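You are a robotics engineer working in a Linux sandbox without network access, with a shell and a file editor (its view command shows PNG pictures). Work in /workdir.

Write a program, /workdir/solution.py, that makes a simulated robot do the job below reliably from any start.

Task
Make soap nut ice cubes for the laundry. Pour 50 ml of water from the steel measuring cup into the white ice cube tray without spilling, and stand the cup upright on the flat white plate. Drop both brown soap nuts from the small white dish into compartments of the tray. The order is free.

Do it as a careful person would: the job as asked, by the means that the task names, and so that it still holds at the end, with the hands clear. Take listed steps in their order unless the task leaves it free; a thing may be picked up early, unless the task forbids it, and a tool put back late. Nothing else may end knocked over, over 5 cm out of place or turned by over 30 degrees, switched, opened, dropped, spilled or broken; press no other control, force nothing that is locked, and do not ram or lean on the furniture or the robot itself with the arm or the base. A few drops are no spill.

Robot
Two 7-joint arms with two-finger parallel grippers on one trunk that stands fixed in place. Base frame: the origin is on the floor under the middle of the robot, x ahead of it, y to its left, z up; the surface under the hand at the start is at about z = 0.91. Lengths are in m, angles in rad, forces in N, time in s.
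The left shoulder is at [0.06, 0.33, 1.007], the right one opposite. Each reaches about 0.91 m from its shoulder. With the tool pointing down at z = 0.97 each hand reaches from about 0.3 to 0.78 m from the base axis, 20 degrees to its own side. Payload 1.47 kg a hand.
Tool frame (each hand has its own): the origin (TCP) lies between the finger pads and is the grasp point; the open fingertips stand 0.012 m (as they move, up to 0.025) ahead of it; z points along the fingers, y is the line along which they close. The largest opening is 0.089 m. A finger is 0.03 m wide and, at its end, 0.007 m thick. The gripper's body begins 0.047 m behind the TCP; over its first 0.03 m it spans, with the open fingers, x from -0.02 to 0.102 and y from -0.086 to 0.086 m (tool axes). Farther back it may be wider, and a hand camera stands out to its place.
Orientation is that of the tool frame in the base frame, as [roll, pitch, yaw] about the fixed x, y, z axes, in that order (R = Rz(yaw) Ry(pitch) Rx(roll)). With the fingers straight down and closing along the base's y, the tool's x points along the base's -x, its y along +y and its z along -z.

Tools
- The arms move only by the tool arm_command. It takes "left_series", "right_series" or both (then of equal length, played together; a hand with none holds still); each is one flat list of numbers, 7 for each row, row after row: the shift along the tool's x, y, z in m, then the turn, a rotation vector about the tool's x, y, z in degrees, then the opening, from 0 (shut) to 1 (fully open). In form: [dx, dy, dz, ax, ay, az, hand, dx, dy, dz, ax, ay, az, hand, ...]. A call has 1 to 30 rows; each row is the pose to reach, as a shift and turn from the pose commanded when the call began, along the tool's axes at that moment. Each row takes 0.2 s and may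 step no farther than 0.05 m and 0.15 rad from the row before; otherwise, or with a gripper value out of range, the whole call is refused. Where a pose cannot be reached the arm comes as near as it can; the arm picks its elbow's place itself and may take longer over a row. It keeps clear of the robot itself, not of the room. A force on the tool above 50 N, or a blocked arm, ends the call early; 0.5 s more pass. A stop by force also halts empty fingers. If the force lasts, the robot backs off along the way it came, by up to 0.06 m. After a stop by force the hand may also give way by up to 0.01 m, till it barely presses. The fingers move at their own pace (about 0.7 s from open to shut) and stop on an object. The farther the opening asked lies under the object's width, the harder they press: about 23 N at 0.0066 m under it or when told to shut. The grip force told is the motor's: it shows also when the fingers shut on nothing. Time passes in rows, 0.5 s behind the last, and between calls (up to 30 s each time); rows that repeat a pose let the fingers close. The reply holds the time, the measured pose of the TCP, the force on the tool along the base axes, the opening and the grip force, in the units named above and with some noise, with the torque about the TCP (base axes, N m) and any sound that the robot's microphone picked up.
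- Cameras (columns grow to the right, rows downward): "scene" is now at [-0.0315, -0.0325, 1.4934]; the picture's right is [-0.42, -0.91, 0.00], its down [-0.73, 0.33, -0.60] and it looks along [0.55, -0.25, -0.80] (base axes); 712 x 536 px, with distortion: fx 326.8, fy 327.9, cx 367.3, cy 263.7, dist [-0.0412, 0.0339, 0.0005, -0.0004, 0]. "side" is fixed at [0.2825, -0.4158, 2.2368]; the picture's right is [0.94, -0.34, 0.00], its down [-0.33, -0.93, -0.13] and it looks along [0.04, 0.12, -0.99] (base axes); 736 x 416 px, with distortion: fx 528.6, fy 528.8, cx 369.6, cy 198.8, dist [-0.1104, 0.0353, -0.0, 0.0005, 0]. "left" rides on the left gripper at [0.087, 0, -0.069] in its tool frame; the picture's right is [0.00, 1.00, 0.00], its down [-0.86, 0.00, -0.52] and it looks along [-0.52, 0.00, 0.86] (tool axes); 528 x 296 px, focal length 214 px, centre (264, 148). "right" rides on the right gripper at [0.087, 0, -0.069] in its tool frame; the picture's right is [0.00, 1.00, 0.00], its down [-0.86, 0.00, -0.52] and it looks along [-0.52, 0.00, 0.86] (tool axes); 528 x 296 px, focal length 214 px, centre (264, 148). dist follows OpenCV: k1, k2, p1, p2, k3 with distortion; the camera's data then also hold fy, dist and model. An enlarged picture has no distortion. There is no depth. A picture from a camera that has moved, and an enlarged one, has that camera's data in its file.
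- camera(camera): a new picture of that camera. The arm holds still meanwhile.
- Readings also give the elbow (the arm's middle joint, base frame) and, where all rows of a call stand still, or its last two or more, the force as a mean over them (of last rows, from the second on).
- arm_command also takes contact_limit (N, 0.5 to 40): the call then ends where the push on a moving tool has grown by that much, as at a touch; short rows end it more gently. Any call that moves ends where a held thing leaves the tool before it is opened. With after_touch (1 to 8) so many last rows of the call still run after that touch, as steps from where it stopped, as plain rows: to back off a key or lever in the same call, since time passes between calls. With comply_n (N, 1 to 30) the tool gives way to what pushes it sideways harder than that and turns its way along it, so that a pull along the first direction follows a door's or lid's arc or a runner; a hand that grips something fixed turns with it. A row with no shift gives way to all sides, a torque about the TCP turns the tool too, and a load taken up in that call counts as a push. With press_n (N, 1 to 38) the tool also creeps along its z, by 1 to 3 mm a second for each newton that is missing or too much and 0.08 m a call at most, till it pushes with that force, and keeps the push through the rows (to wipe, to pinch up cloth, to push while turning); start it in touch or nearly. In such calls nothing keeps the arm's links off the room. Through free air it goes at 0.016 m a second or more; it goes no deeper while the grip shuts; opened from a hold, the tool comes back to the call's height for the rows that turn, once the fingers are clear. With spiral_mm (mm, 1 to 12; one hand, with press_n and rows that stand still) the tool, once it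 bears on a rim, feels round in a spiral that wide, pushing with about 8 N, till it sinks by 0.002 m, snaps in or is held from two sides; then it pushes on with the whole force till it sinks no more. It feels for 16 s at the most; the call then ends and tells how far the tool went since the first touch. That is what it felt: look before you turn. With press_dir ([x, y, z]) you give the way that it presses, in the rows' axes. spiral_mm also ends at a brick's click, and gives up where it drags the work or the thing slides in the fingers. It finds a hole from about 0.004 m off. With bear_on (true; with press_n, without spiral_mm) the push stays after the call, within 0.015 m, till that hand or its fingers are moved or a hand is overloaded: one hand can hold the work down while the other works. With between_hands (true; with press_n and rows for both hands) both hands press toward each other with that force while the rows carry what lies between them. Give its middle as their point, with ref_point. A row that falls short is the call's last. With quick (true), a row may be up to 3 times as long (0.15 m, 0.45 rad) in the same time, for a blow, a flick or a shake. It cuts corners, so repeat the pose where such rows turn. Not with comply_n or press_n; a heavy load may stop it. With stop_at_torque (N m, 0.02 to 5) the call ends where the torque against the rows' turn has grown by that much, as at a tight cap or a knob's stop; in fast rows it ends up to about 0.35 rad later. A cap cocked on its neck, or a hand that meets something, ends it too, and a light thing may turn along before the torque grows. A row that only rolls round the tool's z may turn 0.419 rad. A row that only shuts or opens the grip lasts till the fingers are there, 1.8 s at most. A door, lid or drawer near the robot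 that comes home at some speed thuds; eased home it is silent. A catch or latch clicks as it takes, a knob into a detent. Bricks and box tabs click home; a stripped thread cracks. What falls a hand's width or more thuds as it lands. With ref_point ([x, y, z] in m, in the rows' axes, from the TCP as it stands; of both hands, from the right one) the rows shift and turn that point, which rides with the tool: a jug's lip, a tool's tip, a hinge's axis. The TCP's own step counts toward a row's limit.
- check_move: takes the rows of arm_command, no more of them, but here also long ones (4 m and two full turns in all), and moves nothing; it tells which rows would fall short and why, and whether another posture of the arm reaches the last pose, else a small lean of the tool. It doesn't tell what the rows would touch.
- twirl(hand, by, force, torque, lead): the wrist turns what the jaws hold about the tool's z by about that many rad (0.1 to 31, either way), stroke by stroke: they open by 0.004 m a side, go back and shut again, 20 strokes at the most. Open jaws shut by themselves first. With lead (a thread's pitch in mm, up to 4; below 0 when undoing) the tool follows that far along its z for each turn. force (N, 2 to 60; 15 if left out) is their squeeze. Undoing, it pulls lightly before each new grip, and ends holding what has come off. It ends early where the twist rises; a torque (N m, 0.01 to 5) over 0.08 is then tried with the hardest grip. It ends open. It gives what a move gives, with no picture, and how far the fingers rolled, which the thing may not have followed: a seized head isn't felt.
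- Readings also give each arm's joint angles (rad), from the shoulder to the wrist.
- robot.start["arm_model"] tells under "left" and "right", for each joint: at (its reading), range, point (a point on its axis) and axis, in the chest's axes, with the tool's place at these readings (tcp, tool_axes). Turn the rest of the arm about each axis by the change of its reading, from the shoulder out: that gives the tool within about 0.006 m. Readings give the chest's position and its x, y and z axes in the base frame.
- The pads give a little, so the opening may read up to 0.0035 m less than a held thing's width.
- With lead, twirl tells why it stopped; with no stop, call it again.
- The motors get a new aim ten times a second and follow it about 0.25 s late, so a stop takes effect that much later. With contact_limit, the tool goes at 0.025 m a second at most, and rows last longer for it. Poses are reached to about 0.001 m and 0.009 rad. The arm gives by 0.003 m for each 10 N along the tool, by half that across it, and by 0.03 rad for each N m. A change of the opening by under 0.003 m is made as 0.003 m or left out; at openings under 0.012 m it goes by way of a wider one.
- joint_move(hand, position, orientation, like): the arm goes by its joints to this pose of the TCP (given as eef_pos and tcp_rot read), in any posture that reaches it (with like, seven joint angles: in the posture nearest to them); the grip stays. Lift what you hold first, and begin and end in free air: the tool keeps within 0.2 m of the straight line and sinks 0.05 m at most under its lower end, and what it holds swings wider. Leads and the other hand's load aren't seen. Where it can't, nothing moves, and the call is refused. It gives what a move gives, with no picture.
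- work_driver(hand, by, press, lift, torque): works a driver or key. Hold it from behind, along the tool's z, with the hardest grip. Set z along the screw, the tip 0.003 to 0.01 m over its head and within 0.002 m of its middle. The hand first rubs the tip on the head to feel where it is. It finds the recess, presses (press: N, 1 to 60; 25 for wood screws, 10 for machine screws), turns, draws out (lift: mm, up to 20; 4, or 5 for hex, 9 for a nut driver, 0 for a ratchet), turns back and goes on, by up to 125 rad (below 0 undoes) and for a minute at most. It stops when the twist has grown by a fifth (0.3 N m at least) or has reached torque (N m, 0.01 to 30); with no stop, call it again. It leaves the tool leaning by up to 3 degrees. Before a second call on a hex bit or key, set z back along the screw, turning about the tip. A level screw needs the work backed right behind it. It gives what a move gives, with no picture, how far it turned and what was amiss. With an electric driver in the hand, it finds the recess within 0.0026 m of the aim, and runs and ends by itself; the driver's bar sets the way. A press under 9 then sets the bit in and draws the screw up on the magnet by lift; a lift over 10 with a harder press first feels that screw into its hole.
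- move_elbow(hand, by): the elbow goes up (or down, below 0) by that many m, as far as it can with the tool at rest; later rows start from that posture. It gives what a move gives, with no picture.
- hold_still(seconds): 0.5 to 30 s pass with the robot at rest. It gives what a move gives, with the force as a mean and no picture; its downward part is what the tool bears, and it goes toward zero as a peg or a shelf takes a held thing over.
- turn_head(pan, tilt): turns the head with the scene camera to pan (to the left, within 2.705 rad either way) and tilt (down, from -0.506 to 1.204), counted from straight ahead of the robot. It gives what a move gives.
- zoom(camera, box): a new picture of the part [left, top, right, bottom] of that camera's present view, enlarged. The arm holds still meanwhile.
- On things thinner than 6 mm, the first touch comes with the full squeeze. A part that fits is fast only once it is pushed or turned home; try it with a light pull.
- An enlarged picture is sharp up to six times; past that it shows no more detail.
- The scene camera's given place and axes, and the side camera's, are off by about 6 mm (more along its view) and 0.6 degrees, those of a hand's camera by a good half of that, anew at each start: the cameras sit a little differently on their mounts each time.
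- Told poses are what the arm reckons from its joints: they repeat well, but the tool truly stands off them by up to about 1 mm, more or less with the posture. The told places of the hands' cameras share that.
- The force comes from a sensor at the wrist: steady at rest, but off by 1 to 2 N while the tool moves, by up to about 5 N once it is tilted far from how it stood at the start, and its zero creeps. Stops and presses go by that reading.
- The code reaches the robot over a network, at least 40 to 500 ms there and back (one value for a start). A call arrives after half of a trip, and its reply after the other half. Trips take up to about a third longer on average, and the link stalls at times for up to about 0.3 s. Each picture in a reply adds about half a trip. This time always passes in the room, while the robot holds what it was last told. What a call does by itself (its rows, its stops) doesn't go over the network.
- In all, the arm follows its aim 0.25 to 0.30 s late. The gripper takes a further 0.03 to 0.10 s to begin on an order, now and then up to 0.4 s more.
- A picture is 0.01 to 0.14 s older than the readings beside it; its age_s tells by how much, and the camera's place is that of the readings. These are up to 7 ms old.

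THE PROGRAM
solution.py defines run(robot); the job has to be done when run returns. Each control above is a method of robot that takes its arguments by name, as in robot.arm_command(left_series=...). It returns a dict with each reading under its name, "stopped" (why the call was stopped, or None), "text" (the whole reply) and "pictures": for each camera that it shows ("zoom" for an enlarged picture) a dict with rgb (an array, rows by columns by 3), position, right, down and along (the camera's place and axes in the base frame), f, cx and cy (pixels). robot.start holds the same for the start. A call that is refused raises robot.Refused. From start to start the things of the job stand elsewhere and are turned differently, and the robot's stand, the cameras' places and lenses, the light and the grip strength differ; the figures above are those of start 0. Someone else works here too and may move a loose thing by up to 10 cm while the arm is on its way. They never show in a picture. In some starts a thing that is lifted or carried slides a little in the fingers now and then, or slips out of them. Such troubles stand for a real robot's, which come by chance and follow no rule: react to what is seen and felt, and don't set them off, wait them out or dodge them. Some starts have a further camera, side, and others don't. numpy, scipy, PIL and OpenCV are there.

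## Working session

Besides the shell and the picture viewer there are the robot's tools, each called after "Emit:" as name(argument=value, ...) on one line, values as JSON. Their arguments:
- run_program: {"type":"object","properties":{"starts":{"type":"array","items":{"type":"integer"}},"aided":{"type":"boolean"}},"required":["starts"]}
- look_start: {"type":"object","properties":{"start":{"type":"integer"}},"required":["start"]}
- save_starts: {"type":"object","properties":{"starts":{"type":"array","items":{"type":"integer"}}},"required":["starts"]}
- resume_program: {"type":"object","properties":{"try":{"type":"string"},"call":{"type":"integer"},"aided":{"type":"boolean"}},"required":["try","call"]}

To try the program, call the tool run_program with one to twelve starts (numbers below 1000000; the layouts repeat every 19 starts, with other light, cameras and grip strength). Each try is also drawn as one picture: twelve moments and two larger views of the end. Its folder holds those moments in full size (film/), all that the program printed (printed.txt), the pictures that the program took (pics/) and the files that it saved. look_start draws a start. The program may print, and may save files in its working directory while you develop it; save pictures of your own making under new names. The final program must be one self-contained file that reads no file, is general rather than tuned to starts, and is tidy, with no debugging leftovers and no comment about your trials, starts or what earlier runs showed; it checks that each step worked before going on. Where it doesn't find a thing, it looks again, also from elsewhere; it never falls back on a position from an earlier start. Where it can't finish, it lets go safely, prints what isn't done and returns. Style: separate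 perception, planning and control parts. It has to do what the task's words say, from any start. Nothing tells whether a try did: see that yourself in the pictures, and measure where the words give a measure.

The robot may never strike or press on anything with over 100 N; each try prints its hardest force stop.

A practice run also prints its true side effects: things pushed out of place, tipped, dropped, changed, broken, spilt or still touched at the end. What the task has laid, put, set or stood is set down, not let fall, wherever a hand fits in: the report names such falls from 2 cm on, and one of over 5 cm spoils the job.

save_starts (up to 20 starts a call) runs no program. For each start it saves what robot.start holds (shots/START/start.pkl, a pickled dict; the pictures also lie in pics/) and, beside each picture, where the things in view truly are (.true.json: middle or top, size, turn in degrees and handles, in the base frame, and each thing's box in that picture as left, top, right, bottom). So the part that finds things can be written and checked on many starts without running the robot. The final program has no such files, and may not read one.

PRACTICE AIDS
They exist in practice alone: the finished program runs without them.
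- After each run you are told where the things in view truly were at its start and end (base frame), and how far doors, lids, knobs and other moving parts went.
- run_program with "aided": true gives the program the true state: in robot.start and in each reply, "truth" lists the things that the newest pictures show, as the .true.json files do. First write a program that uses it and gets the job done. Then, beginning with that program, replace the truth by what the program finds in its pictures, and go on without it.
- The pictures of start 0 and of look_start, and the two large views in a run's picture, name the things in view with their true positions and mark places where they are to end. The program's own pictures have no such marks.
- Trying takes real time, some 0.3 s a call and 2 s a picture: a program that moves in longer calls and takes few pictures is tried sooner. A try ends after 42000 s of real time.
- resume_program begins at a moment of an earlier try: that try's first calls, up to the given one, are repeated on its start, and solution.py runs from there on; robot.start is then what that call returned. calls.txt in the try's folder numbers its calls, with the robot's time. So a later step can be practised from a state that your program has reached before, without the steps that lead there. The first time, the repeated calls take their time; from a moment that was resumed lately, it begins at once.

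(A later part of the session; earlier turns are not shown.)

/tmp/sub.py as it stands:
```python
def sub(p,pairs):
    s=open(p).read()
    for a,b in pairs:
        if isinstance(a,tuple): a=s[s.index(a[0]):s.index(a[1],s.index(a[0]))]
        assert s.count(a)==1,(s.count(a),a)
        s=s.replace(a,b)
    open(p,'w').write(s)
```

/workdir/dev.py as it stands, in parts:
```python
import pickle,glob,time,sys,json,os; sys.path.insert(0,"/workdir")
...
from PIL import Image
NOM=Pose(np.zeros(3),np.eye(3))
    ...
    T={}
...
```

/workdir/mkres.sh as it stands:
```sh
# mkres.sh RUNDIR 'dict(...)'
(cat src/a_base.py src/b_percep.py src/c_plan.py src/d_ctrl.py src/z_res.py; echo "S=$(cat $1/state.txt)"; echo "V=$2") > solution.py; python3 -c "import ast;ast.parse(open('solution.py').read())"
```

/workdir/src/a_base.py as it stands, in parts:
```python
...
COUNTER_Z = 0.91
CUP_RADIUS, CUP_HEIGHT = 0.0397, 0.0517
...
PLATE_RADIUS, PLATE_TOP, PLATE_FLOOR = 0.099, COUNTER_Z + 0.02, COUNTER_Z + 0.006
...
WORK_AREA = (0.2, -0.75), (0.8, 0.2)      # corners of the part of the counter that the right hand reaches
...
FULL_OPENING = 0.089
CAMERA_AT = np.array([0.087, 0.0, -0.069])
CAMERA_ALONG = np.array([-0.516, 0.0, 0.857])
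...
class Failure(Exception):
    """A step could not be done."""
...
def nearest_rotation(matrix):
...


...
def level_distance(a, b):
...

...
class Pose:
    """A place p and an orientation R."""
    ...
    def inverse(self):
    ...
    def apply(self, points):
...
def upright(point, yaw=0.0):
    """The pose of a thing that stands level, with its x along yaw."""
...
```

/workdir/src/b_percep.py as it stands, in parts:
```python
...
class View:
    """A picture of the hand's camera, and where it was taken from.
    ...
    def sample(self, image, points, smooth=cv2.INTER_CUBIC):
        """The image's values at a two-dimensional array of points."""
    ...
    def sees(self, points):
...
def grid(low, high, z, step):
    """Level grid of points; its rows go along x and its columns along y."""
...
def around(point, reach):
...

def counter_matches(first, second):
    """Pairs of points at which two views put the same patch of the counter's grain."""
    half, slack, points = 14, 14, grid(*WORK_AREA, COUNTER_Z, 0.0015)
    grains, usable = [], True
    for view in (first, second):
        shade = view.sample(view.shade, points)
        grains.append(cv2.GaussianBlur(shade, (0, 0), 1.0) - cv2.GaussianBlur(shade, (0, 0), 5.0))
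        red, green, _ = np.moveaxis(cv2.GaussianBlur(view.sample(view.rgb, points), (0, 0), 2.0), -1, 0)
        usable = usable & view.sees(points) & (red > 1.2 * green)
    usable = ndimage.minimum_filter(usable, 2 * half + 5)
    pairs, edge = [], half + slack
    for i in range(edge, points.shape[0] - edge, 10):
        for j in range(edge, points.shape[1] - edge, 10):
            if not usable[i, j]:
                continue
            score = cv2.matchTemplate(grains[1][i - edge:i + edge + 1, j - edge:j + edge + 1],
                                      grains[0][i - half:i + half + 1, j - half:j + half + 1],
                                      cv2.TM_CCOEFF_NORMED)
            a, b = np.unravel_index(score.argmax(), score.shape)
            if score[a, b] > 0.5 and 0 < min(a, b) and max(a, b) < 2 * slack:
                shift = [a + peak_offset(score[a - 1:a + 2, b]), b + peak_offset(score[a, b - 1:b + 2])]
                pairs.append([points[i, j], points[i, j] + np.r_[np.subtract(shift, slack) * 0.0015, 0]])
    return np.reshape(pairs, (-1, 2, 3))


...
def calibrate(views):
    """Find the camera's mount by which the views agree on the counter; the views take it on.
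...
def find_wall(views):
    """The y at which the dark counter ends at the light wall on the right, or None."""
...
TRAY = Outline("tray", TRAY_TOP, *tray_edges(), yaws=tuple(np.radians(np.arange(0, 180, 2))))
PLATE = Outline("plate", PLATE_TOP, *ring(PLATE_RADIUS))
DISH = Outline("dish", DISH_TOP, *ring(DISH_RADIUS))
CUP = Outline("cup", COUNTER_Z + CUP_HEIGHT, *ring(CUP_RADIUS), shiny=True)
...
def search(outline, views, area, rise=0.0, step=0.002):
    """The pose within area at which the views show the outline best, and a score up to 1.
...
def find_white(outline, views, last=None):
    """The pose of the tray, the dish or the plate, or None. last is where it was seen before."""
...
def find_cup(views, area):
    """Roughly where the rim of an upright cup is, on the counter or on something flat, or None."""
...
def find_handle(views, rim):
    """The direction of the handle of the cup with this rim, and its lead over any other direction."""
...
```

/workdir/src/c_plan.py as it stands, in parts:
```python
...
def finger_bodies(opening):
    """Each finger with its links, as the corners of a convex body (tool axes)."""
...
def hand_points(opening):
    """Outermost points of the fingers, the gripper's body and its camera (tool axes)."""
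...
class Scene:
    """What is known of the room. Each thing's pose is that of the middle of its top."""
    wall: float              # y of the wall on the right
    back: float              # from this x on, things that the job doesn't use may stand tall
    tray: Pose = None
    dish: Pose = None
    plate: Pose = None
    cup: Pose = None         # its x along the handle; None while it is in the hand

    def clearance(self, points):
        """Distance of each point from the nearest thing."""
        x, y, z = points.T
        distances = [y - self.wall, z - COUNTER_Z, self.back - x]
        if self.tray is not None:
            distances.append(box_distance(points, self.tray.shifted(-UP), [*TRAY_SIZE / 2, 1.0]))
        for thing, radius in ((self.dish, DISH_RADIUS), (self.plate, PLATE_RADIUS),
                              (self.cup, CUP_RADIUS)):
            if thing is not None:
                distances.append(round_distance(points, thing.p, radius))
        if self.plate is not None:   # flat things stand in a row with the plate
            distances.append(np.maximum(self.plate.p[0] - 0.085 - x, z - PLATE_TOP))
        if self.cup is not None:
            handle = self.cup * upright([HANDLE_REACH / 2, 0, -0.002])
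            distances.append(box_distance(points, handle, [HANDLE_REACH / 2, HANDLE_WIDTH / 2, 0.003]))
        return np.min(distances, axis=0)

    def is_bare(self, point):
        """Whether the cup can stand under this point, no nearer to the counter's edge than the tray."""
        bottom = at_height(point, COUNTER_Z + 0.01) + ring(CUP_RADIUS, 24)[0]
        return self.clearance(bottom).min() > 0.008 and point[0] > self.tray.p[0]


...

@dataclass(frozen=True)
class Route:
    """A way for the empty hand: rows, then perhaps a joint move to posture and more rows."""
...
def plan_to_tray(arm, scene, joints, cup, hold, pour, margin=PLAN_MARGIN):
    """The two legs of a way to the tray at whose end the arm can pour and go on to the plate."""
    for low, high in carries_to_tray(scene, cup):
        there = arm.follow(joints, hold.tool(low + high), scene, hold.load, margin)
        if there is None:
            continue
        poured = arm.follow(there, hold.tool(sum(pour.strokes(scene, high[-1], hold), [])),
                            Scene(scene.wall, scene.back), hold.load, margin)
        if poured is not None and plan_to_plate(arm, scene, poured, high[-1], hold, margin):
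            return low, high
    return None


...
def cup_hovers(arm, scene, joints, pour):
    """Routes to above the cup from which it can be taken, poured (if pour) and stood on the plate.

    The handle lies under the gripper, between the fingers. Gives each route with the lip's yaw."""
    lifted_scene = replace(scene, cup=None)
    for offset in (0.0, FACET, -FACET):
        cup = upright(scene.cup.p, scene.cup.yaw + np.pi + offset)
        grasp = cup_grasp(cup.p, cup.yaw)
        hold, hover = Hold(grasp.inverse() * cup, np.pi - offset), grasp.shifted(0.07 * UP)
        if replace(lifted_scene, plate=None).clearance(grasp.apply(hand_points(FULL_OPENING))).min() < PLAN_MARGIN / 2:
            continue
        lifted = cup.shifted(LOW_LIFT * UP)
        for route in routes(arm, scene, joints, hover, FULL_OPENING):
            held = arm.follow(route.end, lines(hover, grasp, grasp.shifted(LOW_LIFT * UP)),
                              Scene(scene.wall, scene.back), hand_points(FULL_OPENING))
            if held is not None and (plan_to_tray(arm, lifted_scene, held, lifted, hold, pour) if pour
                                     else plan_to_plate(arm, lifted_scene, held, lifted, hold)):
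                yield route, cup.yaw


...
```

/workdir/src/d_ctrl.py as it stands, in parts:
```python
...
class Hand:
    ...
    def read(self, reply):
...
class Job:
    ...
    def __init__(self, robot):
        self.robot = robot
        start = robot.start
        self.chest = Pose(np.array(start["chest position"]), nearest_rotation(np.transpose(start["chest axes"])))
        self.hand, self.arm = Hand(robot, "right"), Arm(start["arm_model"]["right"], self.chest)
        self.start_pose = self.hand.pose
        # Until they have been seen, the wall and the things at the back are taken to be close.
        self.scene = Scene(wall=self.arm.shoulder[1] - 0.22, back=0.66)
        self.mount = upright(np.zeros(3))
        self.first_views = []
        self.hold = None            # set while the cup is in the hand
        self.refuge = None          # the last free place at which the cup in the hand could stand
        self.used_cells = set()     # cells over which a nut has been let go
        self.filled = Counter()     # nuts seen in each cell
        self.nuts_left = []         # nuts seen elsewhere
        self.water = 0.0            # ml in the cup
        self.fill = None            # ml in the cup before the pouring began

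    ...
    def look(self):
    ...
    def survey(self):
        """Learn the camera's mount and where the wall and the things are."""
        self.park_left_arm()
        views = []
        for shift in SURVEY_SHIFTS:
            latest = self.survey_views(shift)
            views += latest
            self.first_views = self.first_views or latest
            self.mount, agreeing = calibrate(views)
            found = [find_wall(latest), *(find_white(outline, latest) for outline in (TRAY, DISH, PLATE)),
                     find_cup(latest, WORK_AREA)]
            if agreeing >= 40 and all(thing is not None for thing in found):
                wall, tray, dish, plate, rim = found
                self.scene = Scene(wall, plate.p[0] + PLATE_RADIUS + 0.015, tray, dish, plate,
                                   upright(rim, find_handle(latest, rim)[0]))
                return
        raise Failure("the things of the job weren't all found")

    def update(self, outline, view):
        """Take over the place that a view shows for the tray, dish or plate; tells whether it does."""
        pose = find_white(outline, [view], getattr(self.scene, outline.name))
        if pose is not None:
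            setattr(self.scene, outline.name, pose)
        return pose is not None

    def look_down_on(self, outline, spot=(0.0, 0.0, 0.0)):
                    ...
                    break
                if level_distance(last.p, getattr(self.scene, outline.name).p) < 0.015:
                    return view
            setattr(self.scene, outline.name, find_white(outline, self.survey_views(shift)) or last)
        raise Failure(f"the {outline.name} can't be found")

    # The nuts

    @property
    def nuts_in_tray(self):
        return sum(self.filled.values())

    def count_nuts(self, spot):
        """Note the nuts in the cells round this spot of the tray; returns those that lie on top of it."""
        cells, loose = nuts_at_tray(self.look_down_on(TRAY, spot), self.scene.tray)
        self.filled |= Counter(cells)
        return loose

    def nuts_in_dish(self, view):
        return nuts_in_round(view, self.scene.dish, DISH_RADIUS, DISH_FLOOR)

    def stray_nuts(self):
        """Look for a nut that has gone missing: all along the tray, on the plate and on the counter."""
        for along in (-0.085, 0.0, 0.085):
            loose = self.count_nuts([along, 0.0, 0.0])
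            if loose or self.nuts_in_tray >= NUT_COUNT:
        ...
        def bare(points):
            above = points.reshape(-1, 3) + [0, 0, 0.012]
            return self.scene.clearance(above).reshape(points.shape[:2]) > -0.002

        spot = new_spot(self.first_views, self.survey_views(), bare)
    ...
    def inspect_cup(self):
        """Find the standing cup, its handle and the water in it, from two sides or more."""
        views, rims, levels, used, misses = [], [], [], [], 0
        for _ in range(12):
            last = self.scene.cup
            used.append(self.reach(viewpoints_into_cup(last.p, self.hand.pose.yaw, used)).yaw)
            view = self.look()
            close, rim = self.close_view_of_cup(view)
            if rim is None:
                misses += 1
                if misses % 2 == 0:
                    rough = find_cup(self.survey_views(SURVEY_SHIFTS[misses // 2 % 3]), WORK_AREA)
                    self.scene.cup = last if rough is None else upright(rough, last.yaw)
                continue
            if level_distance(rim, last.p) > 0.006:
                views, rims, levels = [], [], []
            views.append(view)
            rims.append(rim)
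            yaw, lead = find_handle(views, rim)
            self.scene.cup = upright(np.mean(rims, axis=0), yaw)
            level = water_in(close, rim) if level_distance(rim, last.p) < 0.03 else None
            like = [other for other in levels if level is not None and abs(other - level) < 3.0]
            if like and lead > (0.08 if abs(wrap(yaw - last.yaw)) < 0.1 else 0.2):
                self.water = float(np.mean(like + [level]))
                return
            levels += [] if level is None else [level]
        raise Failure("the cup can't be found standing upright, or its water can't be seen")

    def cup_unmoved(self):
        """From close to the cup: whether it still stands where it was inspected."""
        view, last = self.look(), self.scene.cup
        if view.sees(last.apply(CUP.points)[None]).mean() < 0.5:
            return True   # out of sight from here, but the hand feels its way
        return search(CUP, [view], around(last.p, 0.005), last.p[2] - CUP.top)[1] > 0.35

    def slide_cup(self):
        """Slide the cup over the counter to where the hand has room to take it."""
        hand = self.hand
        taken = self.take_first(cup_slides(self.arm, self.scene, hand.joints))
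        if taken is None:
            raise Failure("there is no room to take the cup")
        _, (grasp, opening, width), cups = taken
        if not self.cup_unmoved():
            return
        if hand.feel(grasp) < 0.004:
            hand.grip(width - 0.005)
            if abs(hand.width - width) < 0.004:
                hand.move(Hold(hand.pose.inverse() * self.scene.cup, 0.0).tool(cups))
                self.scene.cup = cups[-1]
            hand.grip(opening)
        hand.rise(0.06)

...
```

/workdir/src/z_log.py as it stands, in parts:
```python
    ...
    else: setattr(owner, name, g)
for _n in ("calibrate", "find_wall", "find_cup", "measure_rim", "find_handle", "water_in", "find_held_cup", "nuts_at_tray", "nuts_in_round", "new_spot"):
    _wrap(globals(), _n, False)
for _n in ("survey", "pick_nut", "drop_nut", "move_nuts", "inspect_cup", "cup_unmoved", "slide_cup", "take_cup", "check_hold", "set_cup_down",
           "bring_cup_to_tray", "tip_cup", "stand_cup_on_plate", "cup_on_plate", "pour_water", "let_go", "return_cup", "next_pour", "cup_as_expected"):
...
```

View /workdir/v/a.png

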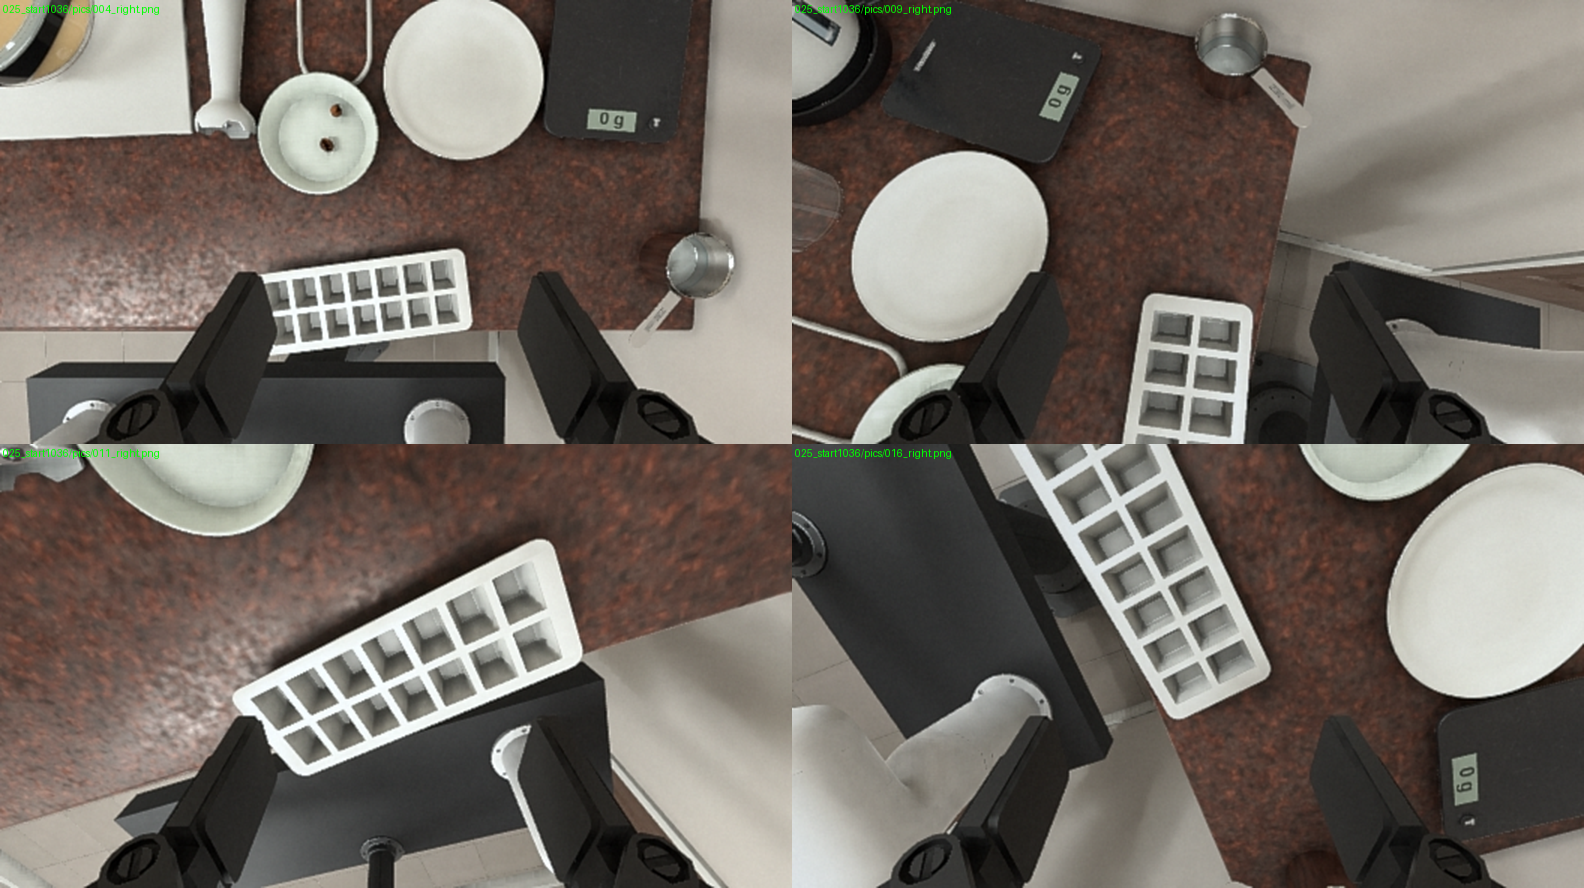

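```bash
cd /workdir && cat runs/025_start1036/pics/004_right.json | head -c 700; echo; cat > /tmp/s1.py <<'E'
exec(open('/workdir/dev.py').read())
def load(png):
    j=json.load(open(png[:-3]+'json')); j['rgb']=np.array(Image.open(png).convert('RGB')); return j
j0=load('runs/025_start1036/pics/000_right.png')
def toolof(p):
    R=nearest_rotation(np.column_stack([p['right'],p['down'],p['along']]))
    C=np.column_stack([[0,1,0],[-0.857,0,-0.516],CAMERA_ALONG]); Rt=nearest_rotation(R@C.T)
    return Pose(np.array(p['position'])-Rt@CAMERA_AT,Rt)
def survey(run):
    fs=sorted(f for f in glob.glob(run+'/pics/*_right.png') if not f.endswith('000_right.png'))[:4]
    V=[]
    for f in fs:
        p=load(f); t=toolof(p); V.append(View(p,NOM,[t.apply(b) for b in finger_bodies(0.089)]))
    calibrate(V); return V
if __name__=='__main__':
    out={}
    for run in sorted(glob.glob('runs/02[45]_*')+glob.glob('runs/011_*')+glob.glob('runs/016_*')):
        V=survey(run); out[run]=[(v.camera.p,v.camera.R) for v in V]
        a=search(CUP,V,WORK_AREA); b=search(CUP,V,((0.27,-0.75),WORK_AREA[1]))
        pts=grid((0.1,-0.5),(0.5,0.1),COUNTER_Z,0.004); red=0;seen=0
        for v in V:
            r,g,_=np.moveaxis(cv2.GaussianBlur(v.sample(v.rgb,pts),(0,0),1.0),-1,0); s=v.sees(pts); red=red+(s&(r>1.2*g)).sum(1); seen=seen+s.sum(1)
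        sh=red/np.maximum(seen,1); k=np.argmax(sh>0.15)
        t=find_white(TRAY,V)
        print(run,np.round(a[0].p[:2],3).tolist(),round(a[1],2),np.round(b[0].p[:2],3).tolist(),round(b[1],2),'front %.3f'%pts[k,0,0],'before %.2f after %.2f'%(sh[:max(k-3,1)].max(),sh[k+2:k+8].min()),'tray %.3f'%t.p[0],flush=True)
E
python3 /tmp/s1.py
```

```text
{"position": [0.5033, -0.2492, 1.3427], "right": [0.001, -1.0, 0.0014], "down": [-0.9987, -0.001, 0.0526], "along": [-0.0527, -0.0014, -0.9987], "f": 213.7, "cx": 264.0, "cy": 148.0, "age_s": 0.08}
runs/011_start0 [0.304, -0.46] 0.75 [0.304, -0.46] 0.75 front 0.220 before 0.00 after 0.92 tray 0.350
runs/011_start10 [0.422, -0.616] 0.6 [0.422, -0.616] 0.6 front 0.324 before 0.00 after 0.33 tray 0.372
runs/011_start12 [0.332, -0.402] 0.71 [0.332, -0.402] 0.71 front 0.272 before 0.00 after 0.69 tray 0.398
runs/011_start17 [0.378, -0.482] 0.73 [0.378, -0.482] 0.73 front 0.276 before 0.00 after 0.22 tray 0.348
runs/011_start3 [0.298, -0.568] 0.64 [0.298, -0.568] 0.64 front 0.276 before 0.00 after 0.31 tray 0.354
runs/011_start9 [0.378, -0.242] 0.7 [0.378, -0.242] 0.7 front 0.268 before 0.00 after 0.88 tray 0.374
runs/016_start1008 [0.388, -0.512] 0.79 [0.388, -0.512] 0.79 front 0.224 before 0.00 after 0.39 tray 0.312
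runs/016_start1010 [0.296, -0.566] 0.6 [0.296, -0.566] 0.6 front 0.272 before 0.00 after 0.36 tray 0.354
runs/016_start1016 [0.38, -0.242] 0.69 [0.38, -0.242] 0.69 front 0.272 before 0.00 after 0.84 tray 0.376
runs/024_start1012 [0.384, -0.512] 0.78 [0.384, -0.512] 0.78 front 0.224 before 0.00 after 0.98 tray 0.350
runs/024_start1018 [0.346, -0.454] 0.74 [0.346, -0.454] 0.74 front 0.228 before 0.00 after 0.27 tray 0.300
runs/024_start1021 [0.366, -0.558] 0.83 [0.366, -0.558] 0.83 front 0.224 before 0.00 after 0.67 tray 0.328
runs/024_start1035 [0.378, -0.242] 0.66 [0.378, -0.242] 0.66 front 0.272 before 0.00 after 0.87 tray 0.374
runs/025_start1026 [0.304, -0.458] 0.74 [0.304, -0.458] 0.74 front 0.224 before 0.00 after 0.82 tray 0.350
runs/025_start1027 [0.388, -0.516] 0.8 [0.388, -0.516] 0.8 front 0.224 before 0.00 after 0.37 tray 0.312
runs/025_start1028 [0.374, -0.514] 0.76 [0.374, -0.514] 0.76 front 0.224 before 0.02 after 0.35 tray 0.308
runs/025_start1029 [0.224, -0.3] 0.56 [0.298, -0.568] 0.53 front 0.272 before 0.00 after 0.36 tray 0.352
runs/025_start1030 [0.454, -0.606] 0.62 [0.454, -0.606] 0.62 front 0.276 before 0.00 after 0.21 tray 0.362
runs/025_start1032 [0.396, -0.524] 0.85 [0.396, -0.524] 0.85 front 0.324 before 0.07 after 0.33 tray 0.372
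runs/025_start1033 [0.388, -0.616] 0.58 [0.388, -0.616] 0.58 front 0.276 before 0.00 after 0.34 tray 0.312
runs/025_start1034 [0.324, -0.484] 0.71 [0.324, -0.484] 0.71 front 0.276 before 0.00 after 0.84 tray 0.402
runs/025_start1036 [0.22, -0.3] 0.59 [0.424, -0.614] 0.57 front 0.324 before 0.00 after 0.32 tray 0.374
runs/025_start1038 [0.332, -0.404] 0.71 [0.332, -0.404] 0.71 front 0.272 before 0.00 after 0.72 tray 0.398
runs/025_start1041 [0.444, -0.404] 0.83 [0.444, -0.404] 0.83 front 0.320 before 0.00 after 0.88 tray 0.448
runs/025_start1042 [0.44, -0.554] 0.64 [0.44, -0.554] 0.64 front 0.272 before 0.00 after 0.49 tray 0.362
```

```bash
cd /workdir && cat > /tmp/s2.py <<'E'
import re
src=open('/tmp/s1.py').read().split("if __name__")[0]; exec(src)
for run in sorted(glob.glob('runs/02[45]_*')+glob.glob('runs/011_*')+glob.glob('runs/016_*')):
    V=survey(run); L=open(run+'/log.txt').read(); s=''
    for o in (TRAY,DISH,PLATE):
        p=find_white(o,V).p
        u=np.array([[float(a),float(b)] for a,b in re.findall(r'update %s True \(([-.\d]+),([-.\d]+)'%o.name,L)]).reshape(-1,2)
        s+=' %s %.3f'%(o.name,np.linalg.norm(u-p[:2],axis=1).max() if len(u) else -1)
    c=search(CUP,V,((0.27,-0.75),WORK_AREA[1]))[0].p
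    u=re.findall(r'measure_rim\(\) \[([-.\d]+), ([-.\d]+)',L)
    print(run,s,'cup %.3f'%(np.linalg.norm(np.array(u[0],float)-c[:2]) if u else -1),flush=True)
E
python3 /tmp/s2.py; grep -il "someone\|moved" runs/*/printed.txt runs/*/calls.txt 2>/dev/null | head
```

```text
runs/011_start0  tray 0.003 dish 0.003 plate 0.002 cup 0.001
runs/011_start10  tray 0.007 dish 0.002 plate -1.000 cup 0.001
runs/011_start12  tray 0.001 dish 0.002 plate 0.002 cup 0.000
runs/011_start17  tray 0.001 dish 0.004 plate -1.000 cup 0.001
runs/011_start3  tray 0.001 dish 0.002 plate -1.000 cup 0.002
runs/011_start9  tray 0.002 dish 0.003 plate -1.000 cup 0.003
runs/016_start1008  tray 0.001 dish 0.003 plate 0.002 cup 0.002
runs/016_start1010  tray 0.002 dish 0.003 plate 0.002 cup 0.003
runs/016_start1016  tray 0.001 dish 0.004 plate 0.002 cup 0.003
runs/024_start1012  tray 0.002 dish 0.004 plate 0.003 cup 0.001
runs/024_start1018  tray 0.003 dish 0.004 plate 0.002 cup 0.001
runs/024_start1021  tray 0.002 dish 0.002 plate 0.002 cup 0.002
runs/024_start1035  tray 0.002 dish 0.004 plate 0.004 cup 0.002
runs/025_start1026  tray 0.000 dish 0.003 plate 0.002 cup 0.002
runs/025_start1027  tray 0.005 dish 0.004 plate 0.002 cup 0.001
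runs/025_start1028  tray 0.001 dish 0.003 plate 0.001 cup 0.001
runs/025_start1029  tray 0.002 dish 0.004 plate 0.003 cup 0.004
runs/025_start1030  tray 0.001 dish 0.003 plate 0.000 cup 0.001
runs/025_start1032  tray 0.002 dish 0.003 plate 0.003 cup 0.001
runs/025_start1033  tray 0.002 dish 0.004 plate 0.002 cup 0.002
runs/025_start1034  tray 0.002 dish 0.003 plate 0.001 cup 0.001
runs/025_start1036  tray 0.002 dish 0.003 plate 0.002 cup 0.001
runs/025_start1038  tray 0.002 dish 0.002 plate 0.004 cup 0.001
runs/025_start1041  tray 0.001 dish 0.004 plate 0.001 cup 0.001
runs/025_start1042  tray 0.002 dish 0.003 plate 0.002 cup 0.002
runs/009_start104/printed.txt
runs/009_start28/printed.txt
runs/009_start47/printed.txt
runs/009_start66/printed.txt
runs/009_start85/printed.txt
runs/014_start142/printed.txt
```

```bash
cd /workdir && cp -r src src_v2
python3 - <<'E'
exec(open('/tmp/sub.py').read())
sub('src/b_percep.py',[
('''def counter_matches(first, second):''','''def shows_counter(view, points):
    """Which points of a grid the view shows in the counter's red-brown."""
    red, green, _ = np.moveaxis(cv2.GaussianBlur(view.sample(view.rgb, points), (0, 0), 2.0), -1, 0)
    return view.sees(points) & (red > 1.2 * green)


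def counter_matches(first, second):'''),
('''    grains, usable = [], True
    for view in (first, second):
        shade = view.sample(view.shade, points)
        grains.append(cv2.GaussianBlur(shade, (0, 0), 1.0) - cv2.GaussianBlur(shade, (0, 0), 5.0))
        red, green, _ = np.moveaxis(cv2.GaussianBlur(view.sample(view.rgb, points), (0, 0), 2.0), -1, 0)
        usable = usable & view.sees(points) & (red > 1.2 * green)
    usable = ndimage.minimum_filter(usable, 2 * half + 5)
''','''    shades = [view.sample(view.shade, points) for view in (first, second)]
    grains = [cv2.GaussianBlur(shade, (0, 0), 1.0) - cv2.GaussianBlur(shade, (0, 0), 5.0) for shade in shades]
    usable = ndimage.minimum_filter(shows_counter(first, points) & shows_counter(second, points), 2 * half + 5)
'''),
('''@dataclass(frozen=True)
class Outline:''','''def find_front(views):
    """The x of the counter's front edge, or None."""
    points = grid((0.1, -0.5), (0.5, 0.1), COUNTER_Z, 0.002)
    counter = sum(shows_counter(view, points).sum(1) for view in views)
    seen = sum(view.sees(points).sum(1) for view in views)
    rows = np.flatnonzero(counter > 0.15 * seen)
    return float(points[rows[0], 0, 0]) if len(rows) else None


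@dataclass(frozen=True)
class Outline:'''),
])
sub('src/c_plan.py',[
('''    back: float              # from this x on, things that the job doesn't use may stand tall
''','''    front: float             # x of the counter's front edge
    back: float              # from this x on, things that the job doesn't use may stand tall
'''),
('''    def clearance(self, points):''','''    @property
    def emptied(self):
        return Scene(self.wall, self.front, self.back)

    @property
    def standing_area(self):
        """The corners of the area in which a thing's middle can be."""
        return (self.front + 0.012, self.wall + 0.02), WORK_AREA[1]

    def clearance(self, points):'''),
('''        """Whether the cup can stand under this point, no nearer to the counter's edge than the tray."""''',
 '''        """Whether the cup can stand on the counter under this point."""'''),
('''and point[0] > self.tray.p[0]''','''and point[0] > self.front + CUP_RADIUS + 0.015'''),
('''Scene(scene.wall, scene.back), hold.load, margin)''','''scene.emptied, hold.load, margin)'''),
('''Scene(scene.wall, scene.back), hand_points(FULL_OPENING))''','''scene.emptied, hand_points(FULL_OPENING))'''),
])
sub('src/d_ctrl.py',[
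('''Scene(wall=self.arm.shoulder[1] - 0.22, back=0.66)''','''Scene(wall=self.arm.shoulder[1] - 0.22, front=0.0, back=0.66)'''),
(('''            found = [find_wall(latest), *''','''        raise Failure("the things of the job weren't all found")'''),
'''            wall, front = find_wall(latest), find_front(latest)
            tray, dish, plate = (find_white(outline, latest) for outline in (TRAY, DISH, PLATE))
            if agreeing < 40 or any(found is None for found in (wall, front, tray, dish, plate)):
                continue
            scene = Scene(wall, front, plate.p[0] + PLATE_RADIUS + 0.015, tray, dish, plate)
            rim = find_cup(latest, scene.standing_area)
            if rim is not None:
                self.scene = replace(scene, cup=upright(rim, find_handle(latest, rim)[0]))
                return
'''),
('''SURVEY_SHIFTS[misses // 2 % 3]), WORK_AREA)''','''SURVEY_SHIFTS[misses // 2 % 3]), self.scene.standing_area)'''),
])
E
sed -n '/def survey(self)/,/def update/p' src/d_ctrl.py; cat /tmp/sub.py; cat /tmp/t6.py
```

```text
    def survey(self):
        """Learn the camera's mount and where the wall and the things are."""
        self.park_left_arm()
        views = []
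        for shift in SURVEY_SHIFTS:
            latest = self.survey_views(shift)
            views += latest
            self.first_views = self.first_views or latest
            self.mount, agreeing = calibrate(views)
            wall, front = find_wall(latest), find_front(latest)
            tray, dish, plate = (find_white(outline, latest) for outline in (TRAY, DISH, PLATE))
            if agreeing < 40 or any(found is None for found in (wall, front, tray, dish, plate)):
                continue
            scene = Scene(wall, front, plate.p[0] + PLATE_RADIUS + 0.015, tray, dish, plate)
            rim = find_cup(latest, scene.standing_area)
            if rim is not None:
                self.scene = replace(scene, cup=upright(rim, find_handle(latest, rim)[0]))
                return
        raise Failure("the things of the job weren't all found")

    def update(self, outline, view):
def sub(p,pairs):
    s=open(p).read()
    for a,b in pairs:
        if isinstance(a,tuple): a=s[s.index(a[0]):s.index(a[1],s.index(a[0]))]
        assert s.count(a)==1,(s.count(a),a)
        s=s.replace(a,b)
    open(p,'w').write(s)
exec(open('/workdir/dev.py').read())
SURVEY = [((0.46, -0.25, 1.24), 0, 28), ((0.40, -0.33, 1.15), -75, 45), ((0.42, -0.22, 1.09), -20, 5), ((0.38, -0.28, 1.13), 70, 15)]
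def load_start(s):
    st=pickle.load(open(f'shots/{s}/start.pkl','rb')); th=[]
    for f in glob.glob(f'shots/{s}/pics/*.true.json'): th+=json.load(open(f))['things']
    T=truth([(0,0,0,0,0,th)]); arm=Arm(st['arm_model']['right'],upright(st['chest position']))
    sc=Scene(T['plate'].p[1]-0.327,T['plate'].p[0]+0.114,*[upright(at_height(T[k].p,z),T[k].yaw) for k,z in (('tray',TRAY_TOP),('dish',DISH_TOP),('plate',PLATE_TOP))],T['cup'])
    return st,T,arm,sc
def reach(arm,sc,q,goals,op=FULL_OPENING):
    for g in goals:
        for r in routes(arm,sc,q,g,op): log.append('J' if r.staging else '-'); return r.end,g
    raise Failure('no route')
rng=np.random.default_rng(int(os.environ.get('FUZZ',0)))
if __name__=='__main__':
  for s in [int(a) for a in sys.argv[1:]] or [0,1,2,3,4,5,6,7,8,9,10,11,12,14,15,16,17,18]:
    st,T,arm,sc=load_start(s); q=np.array(st['right_joint angles']); log=[]; usedc=set(); t0=time.time()
    while os.environ.get('FUZZ'):
        c=upright(T['cup'].p+heading(rng.uniform(0,7))*rng.uniform(0.02,0.1),T['cup'].yaw+rng.uniform(-.6,.6))
        if replace(sc,cup=None).clearance(np.vstack([c.apply(cup_points(0,0.04))])).min()>0.004 and c.p[0]>sc.plate.p[0]-0.31: sc.cup=c; log.append(f'{c.p[0]:.2f},{c.p[1]-sc.wall:.3f},{np.degrees(c.yaw):.0f} '); break
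    try:
        for p,y,l in SURVEY: q,_=reach(arm,Scene(-0.55,0.66),q,[Pose(np.array(p),tool_rotation(np.radians(y),np.radians(l)))])
        log.append(' ')
        for nut in T['nuts'][:2]:
            q,_=reach(arm,sc,q,viewpoints_above(sc.dish.p+[-0.015,0,0],0.25))
            q,g=reach(arm,sc,q,[g.shifted(0.06*UP) for g in nut_grasps(sc,nut,[n for n in T['nuts'][:2] if n is not nut])],NUT_OPENING); log.append(f'{np.degrees(g.yaw):.0f}')
            cell=cell_for_nut(sc.tray,usedc,g.p); usedc.add(cell); q=arm.follow(q,line(g,over_cell(sc.tray,cell,CARRY_Z,g.yaw)),sc,hand_points(0.018),MOVE_MARGIN); q,_=reach(arm,sc,q,viewpoints_above(sc.tray.apply(CELLS[cell])+[-0.015,0,0],0.25))

        pour=Pour(tilt_keeping(85),tilt_keeping(25))
        for it in range(3):
            used=[]; log.append(' V')
            for k in range(2): q,g=reach(arm,sc,q,viewpoints_into_cup(sc.cup.p,arm.forward(q)[0].yaw,used)); used.append(g.yaw); log.append(f'{np.degrees(g.yaw):.0f}')
            o=next(cup_hovers(arm,sc,q,pour),None)
            if o:
                r,yaw=o; cup=upright(sc.cup.p,yaw); g=cup_grasp(cup.p,yaw); hold=Hold(g.inverse()*cup,sc.cup.yaw-yaw); q=arm.solve(r.end,g.shifted(LOW_LIFT*UP))
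                low,high=plan_to_tray(arm,replace(sc,cup=None),q,cup.shifted(LOW_LIFT*UP),hold,pour,MOVE_MARGIN)
                log.append(f" | handle {np.degrees(sc.cup.yaw):.0f} lip {np.degrees(yaw):.0f}{'J' if r.staging else ''} pour {np.degrees(high[-1].yaw):.0f} rel {np.degrees(wrap(high[-1].yaw-sc.tray.yaw)):.0f} rows {len(low)},{len(high)} low {level_distance(low[-1].p,cup.p):.2f}"); break
            o=next(cup_slides(arm,sc,q),None)
            if not o: log.append(' NO SLIDE'); break
            r,(g,_,_),cups=o; log.append(f" slide {level_distance(cups[-1].p,sc.cup.p):.3f} {np.degrees(wrap(cups[-1].yaw-sc.cup.yaw)):.0f}{'J' if r.staging else ''} lean {np.degrees(np.arccos(-g.R[2,2])):.0f}")
            q=r.end
            for t in Hold(g.inverse()*sc.cup,0).tool(cups): q=arm.solve(q,t.shifted(0.05*UP))
            sc.cup=cups[-1]
    except Failure as e: log.append(str(e))
    print(s,''.join(log),f'{time.time()-t0:.0f}s')
```

```bash
cd /workdir && cat > /tmp/s3.py <<'E'
import re
src=open('/tmp/s1.py').read().split("if __name__")[0]; exec(src)
for run in sorted(glob.glob('runs/02[45]_*')):
    if '1030' in run or '1027' in run: continue
    V=survey(run); mount=V[0].told.inverse()*V[0].camera
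    P={o.name:find_white(o,V) for o in (TRAY,PLATE)}
    s='%s front %.3f'%(run[5:],find_front(V))
    for f in sorted(glob.glob(run+'/pics/*_right.png')):
        p=load(f); t=toolof(p); lean=np.degrees(np.arccos(-t.R[2,2]))
        if abs(lean-30)<0.6 and abs(t.p[2]-1.018)<0.003:
            v=View(p,mount,[t.apply(b) for b in finger_bodies(0.089)])
            for o in (TRAY,PLATE):
                q=find_white(o,[v],P[o.name]); sc=search(o,[v],around(P[o.name].p,.12))[1]
                s+=' | %s seen %.2f sc %.2f %s'%(o.name,v.sees(P[o.name].apply(o.points)[None]).mean(),sc,'None' if q is None else '%.3f'%level_distance(q.p,P[o.name].p))
    print(s,flush=True)
E
python3 /tmp/s3.py
```

```text
024_start1012 front 0.224 | tray seen 0.08 sc 0.25 None | plate seen 0.28 sc 0.68 0.002
024_start1018 front 0.226 | tray seen 0.14 sc 0.34 None | plate seen 0.42 sc 1.00 0.002
024_start1021 front 0.222 | tray seen 0.03 sc 0.26 None | plate seen 0.25 sc 0.60 None
024_start1035 front 0.272 | tray seen 0.46 sc 0.97 0.001 | plate seen 0.41 sc 0.99 0.002
025_start1026 front 0.224 | tray seen 0.45 sc 0.98 0.001 | plate seen 0.00 sc 0.28 None
025_start1028 front 0.222 | tray seen 0.33 sc 0.73 0.000 | plate seen 0.23 sc 0.54 None
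025_start1029 front 0.272 | tray seen 0.00 sc 0.19 None | plate seen 0.00 sc 0.09 None
025_start1032 front 0.324 | tray seen 0.10 sc 0.34 None | plate seen 0.00 sc 0.02 None
025_start1033 front 0.276 | tray seen 0.00 sc 0.00 None | plate seen 0.00 sc 0.19 None
025_start1034 front 0.274 | tray seen 0.00 sc 0.21 None | plate seen 0.03 sc 0.14 None
025_start1036 front 0.324 | tray seen 0.00 sc 0.13 None | plate seen 0.23 sc 0.51 None | tray seen 0.00 sc 0.12 None | plate seen 0.21 sc 0.48 None
025_start1038 front 0.268 | tray seen 0.31 sc 0.70 0.001 | plate seen 0.00 sc 0.29 None
025_start1041 front 0.320 | tray seen 0.49 sc 0.99 0.001 | plate seen 0.31 sc 0.75 0.002
025_start1042 front 0.270 | tray seen 0.05 sc 0.33 None | plate seen 0.32 sc 0.77 0.002
```

```bash
cd /workdir && python3 - <<'E'
exec(open('/tmp/sub.py').read())
sub('src/d_ctrl.py',[
(('''    def cup_unmoved(self):''','''        if view.sees(last.apply(CUP.points)'''),
'''    def nothing_moved(self):
        """From close to the cup: whether it, and the tray and plate if in view, are where they were."""
        view, last = self.look(), self.scene.cup
        for outline in (TRAY, PLATE):
            before = getattr(self.scene, outline.name)
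            self.update(outline, view)
            if level_distance(before.p, getattr(self.scene, outline.name).p) > 0.015:
                return False
'''),
('''        if not self.cup_unmoved():
            return
''','''        if not self.nothing_moved():
            return
'''),
('''        if not self.cup_unmoved():
            return False
''','''        if not self.nothing_moved():
            return False
'''),
('''            scene = Scene(wall, front, plate.p[0] + PLATE_RADIUS + 0.015, tray, dish, plate)''',
 '''            scene = Scene(wall, front, behind(plate), tray, dish, plate)'''),
('''            setattr(self.scene, outline.name, pose)
        return pose is not None''','''            setattr(self.scene, outline.name, pose)
            self.scene.back = max(self.scene.back, behind(self.scene.plate))
        return pose is not None'''),
('''            return self.scene.clearance(above).reshape(points.shape[:2]) > -0.002
''','''            free = self.scene.clearance(above).reshape(points.shape[:2]) > -0.002
            return free & (points[..., 0] > self.scene.front)
'''),
])
sub('src/c_plan.py',[
('''@dataclass
class Scene:''','''def behind(plate):
    """The x up to which the counter is known to be free of tall things."""
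    return plate.p[0] + PLATE_RADIUS + 0.015


@dataclass
class Scene:'''),
])
sub('src/z_log.py',[('"cup_unmoved"','"nothing_moved"'),('"find_wall",','"find_wall", "find_front",')])
E
sed -i 's/sc=Scene(T\[.plate.\].p\[1\]-0.327,/&T["plate"].p[0]-0.335,/; s/Scene(-0.55,0.66)/Scene(-0.55,0,0.66)/' /tmp/t6.py
./build.sh && awk 'length>110{print FILENAME": "FNR": "length": "$0}' src/[a-d]_*.py
```

```text
src/b_percep.py: 82: 111:     usable = ndimage.minimum_filter(shows_counter(first, points) & shows_counter(second, points), 2 * half + 5)
src/b_percep.py: 459: 112:     score = (cv2.GaussianBlur(change, (0, 0), 3.0) - 1.5 * cv2.GaussianBlur(change, (0, 0), 9.0)) * bare(points)
src/c_plan.py: 55: 119:                        ((-0.002, tip + 0.002), (0.011, tip + 0.002), (-0.004, -0.07), (0.028, -0.025), (0.06, -0.07))])
src/c_plan.py: 179: 116:                  (wrist, 0.07), (wrist - 0.055 * axes[5], 0.052), (wrist - 0.055 * axes[5] - 0.075 * axes[4], 0.04),
src/c_plan.py: 230: 111:         return Pose(np.array([min(x, scene.back - 0.2), max(y, scene.wall + 0.25), max(z, STAGING_Z)]), pose.R)
src/c_plan.py: 270: 112:         return abs(wrap(yaw - yaw_now)) + sum(4.0 * max(1 - abs(wrap(yaw - other)) / 0.65, 0) for other in used)
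src/c_plan.py: 450: 119:         if replace(lifted_scene, plate=None).clearance(grasp.apply(hand_points(FULL_OPENING))).min() < PLAN_MARGIN / 2:
src/c_plan.py: 489: 113:              and (not shift or level_distance(cup.p + [0, shift, 0], scene.plate.p) > PLATE_RADIUS + CUP_RADIUS)]
src/c_plan.py: 495: 117:             approaches.append((route, grasp, arm.follow(route.end, line(hover, tool), others, hand_points(opening))))
src/d_ctrl.py: 94: 113:         self.chest = Pose(np.array(start["chest position"]), nearest_rotation(np.transpose(start["chest axes"])))
src/d_ctrl.py: 152: 114:         left.go(Pose(at_height(shoulder + 0.3 * heading(0.35), COUNTER_Z + 0.31), turn(UP * swing) @ left.pose.R))
src/d_ctrl.py: 291: 121:             if self.arm.follow(self.hand.joints, rows, self.scene, hand_points(2 * NUT_RADIUS), MOVE_MARGIN) is not None:
src/d_ctrl.py: 346: 113:                     rough = find_cup(self.survey_views(SURVEY_SHIFTS[misses // 2 % 3]), self.scene.standing_area)
src/d_ctrl.py: 448: 111:             legs = plan_to_tray(self.arm, scene, self.hand.joints, self.held_cup, self.hold, pour, MOVE_MARGIN)
src/d_ctrl.py: 506: 111:             cups = plan_to_plate(self.arm, self.scene, self.hand.joints, self.held_cup, self.hold, MOVE_MARGIN)
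```

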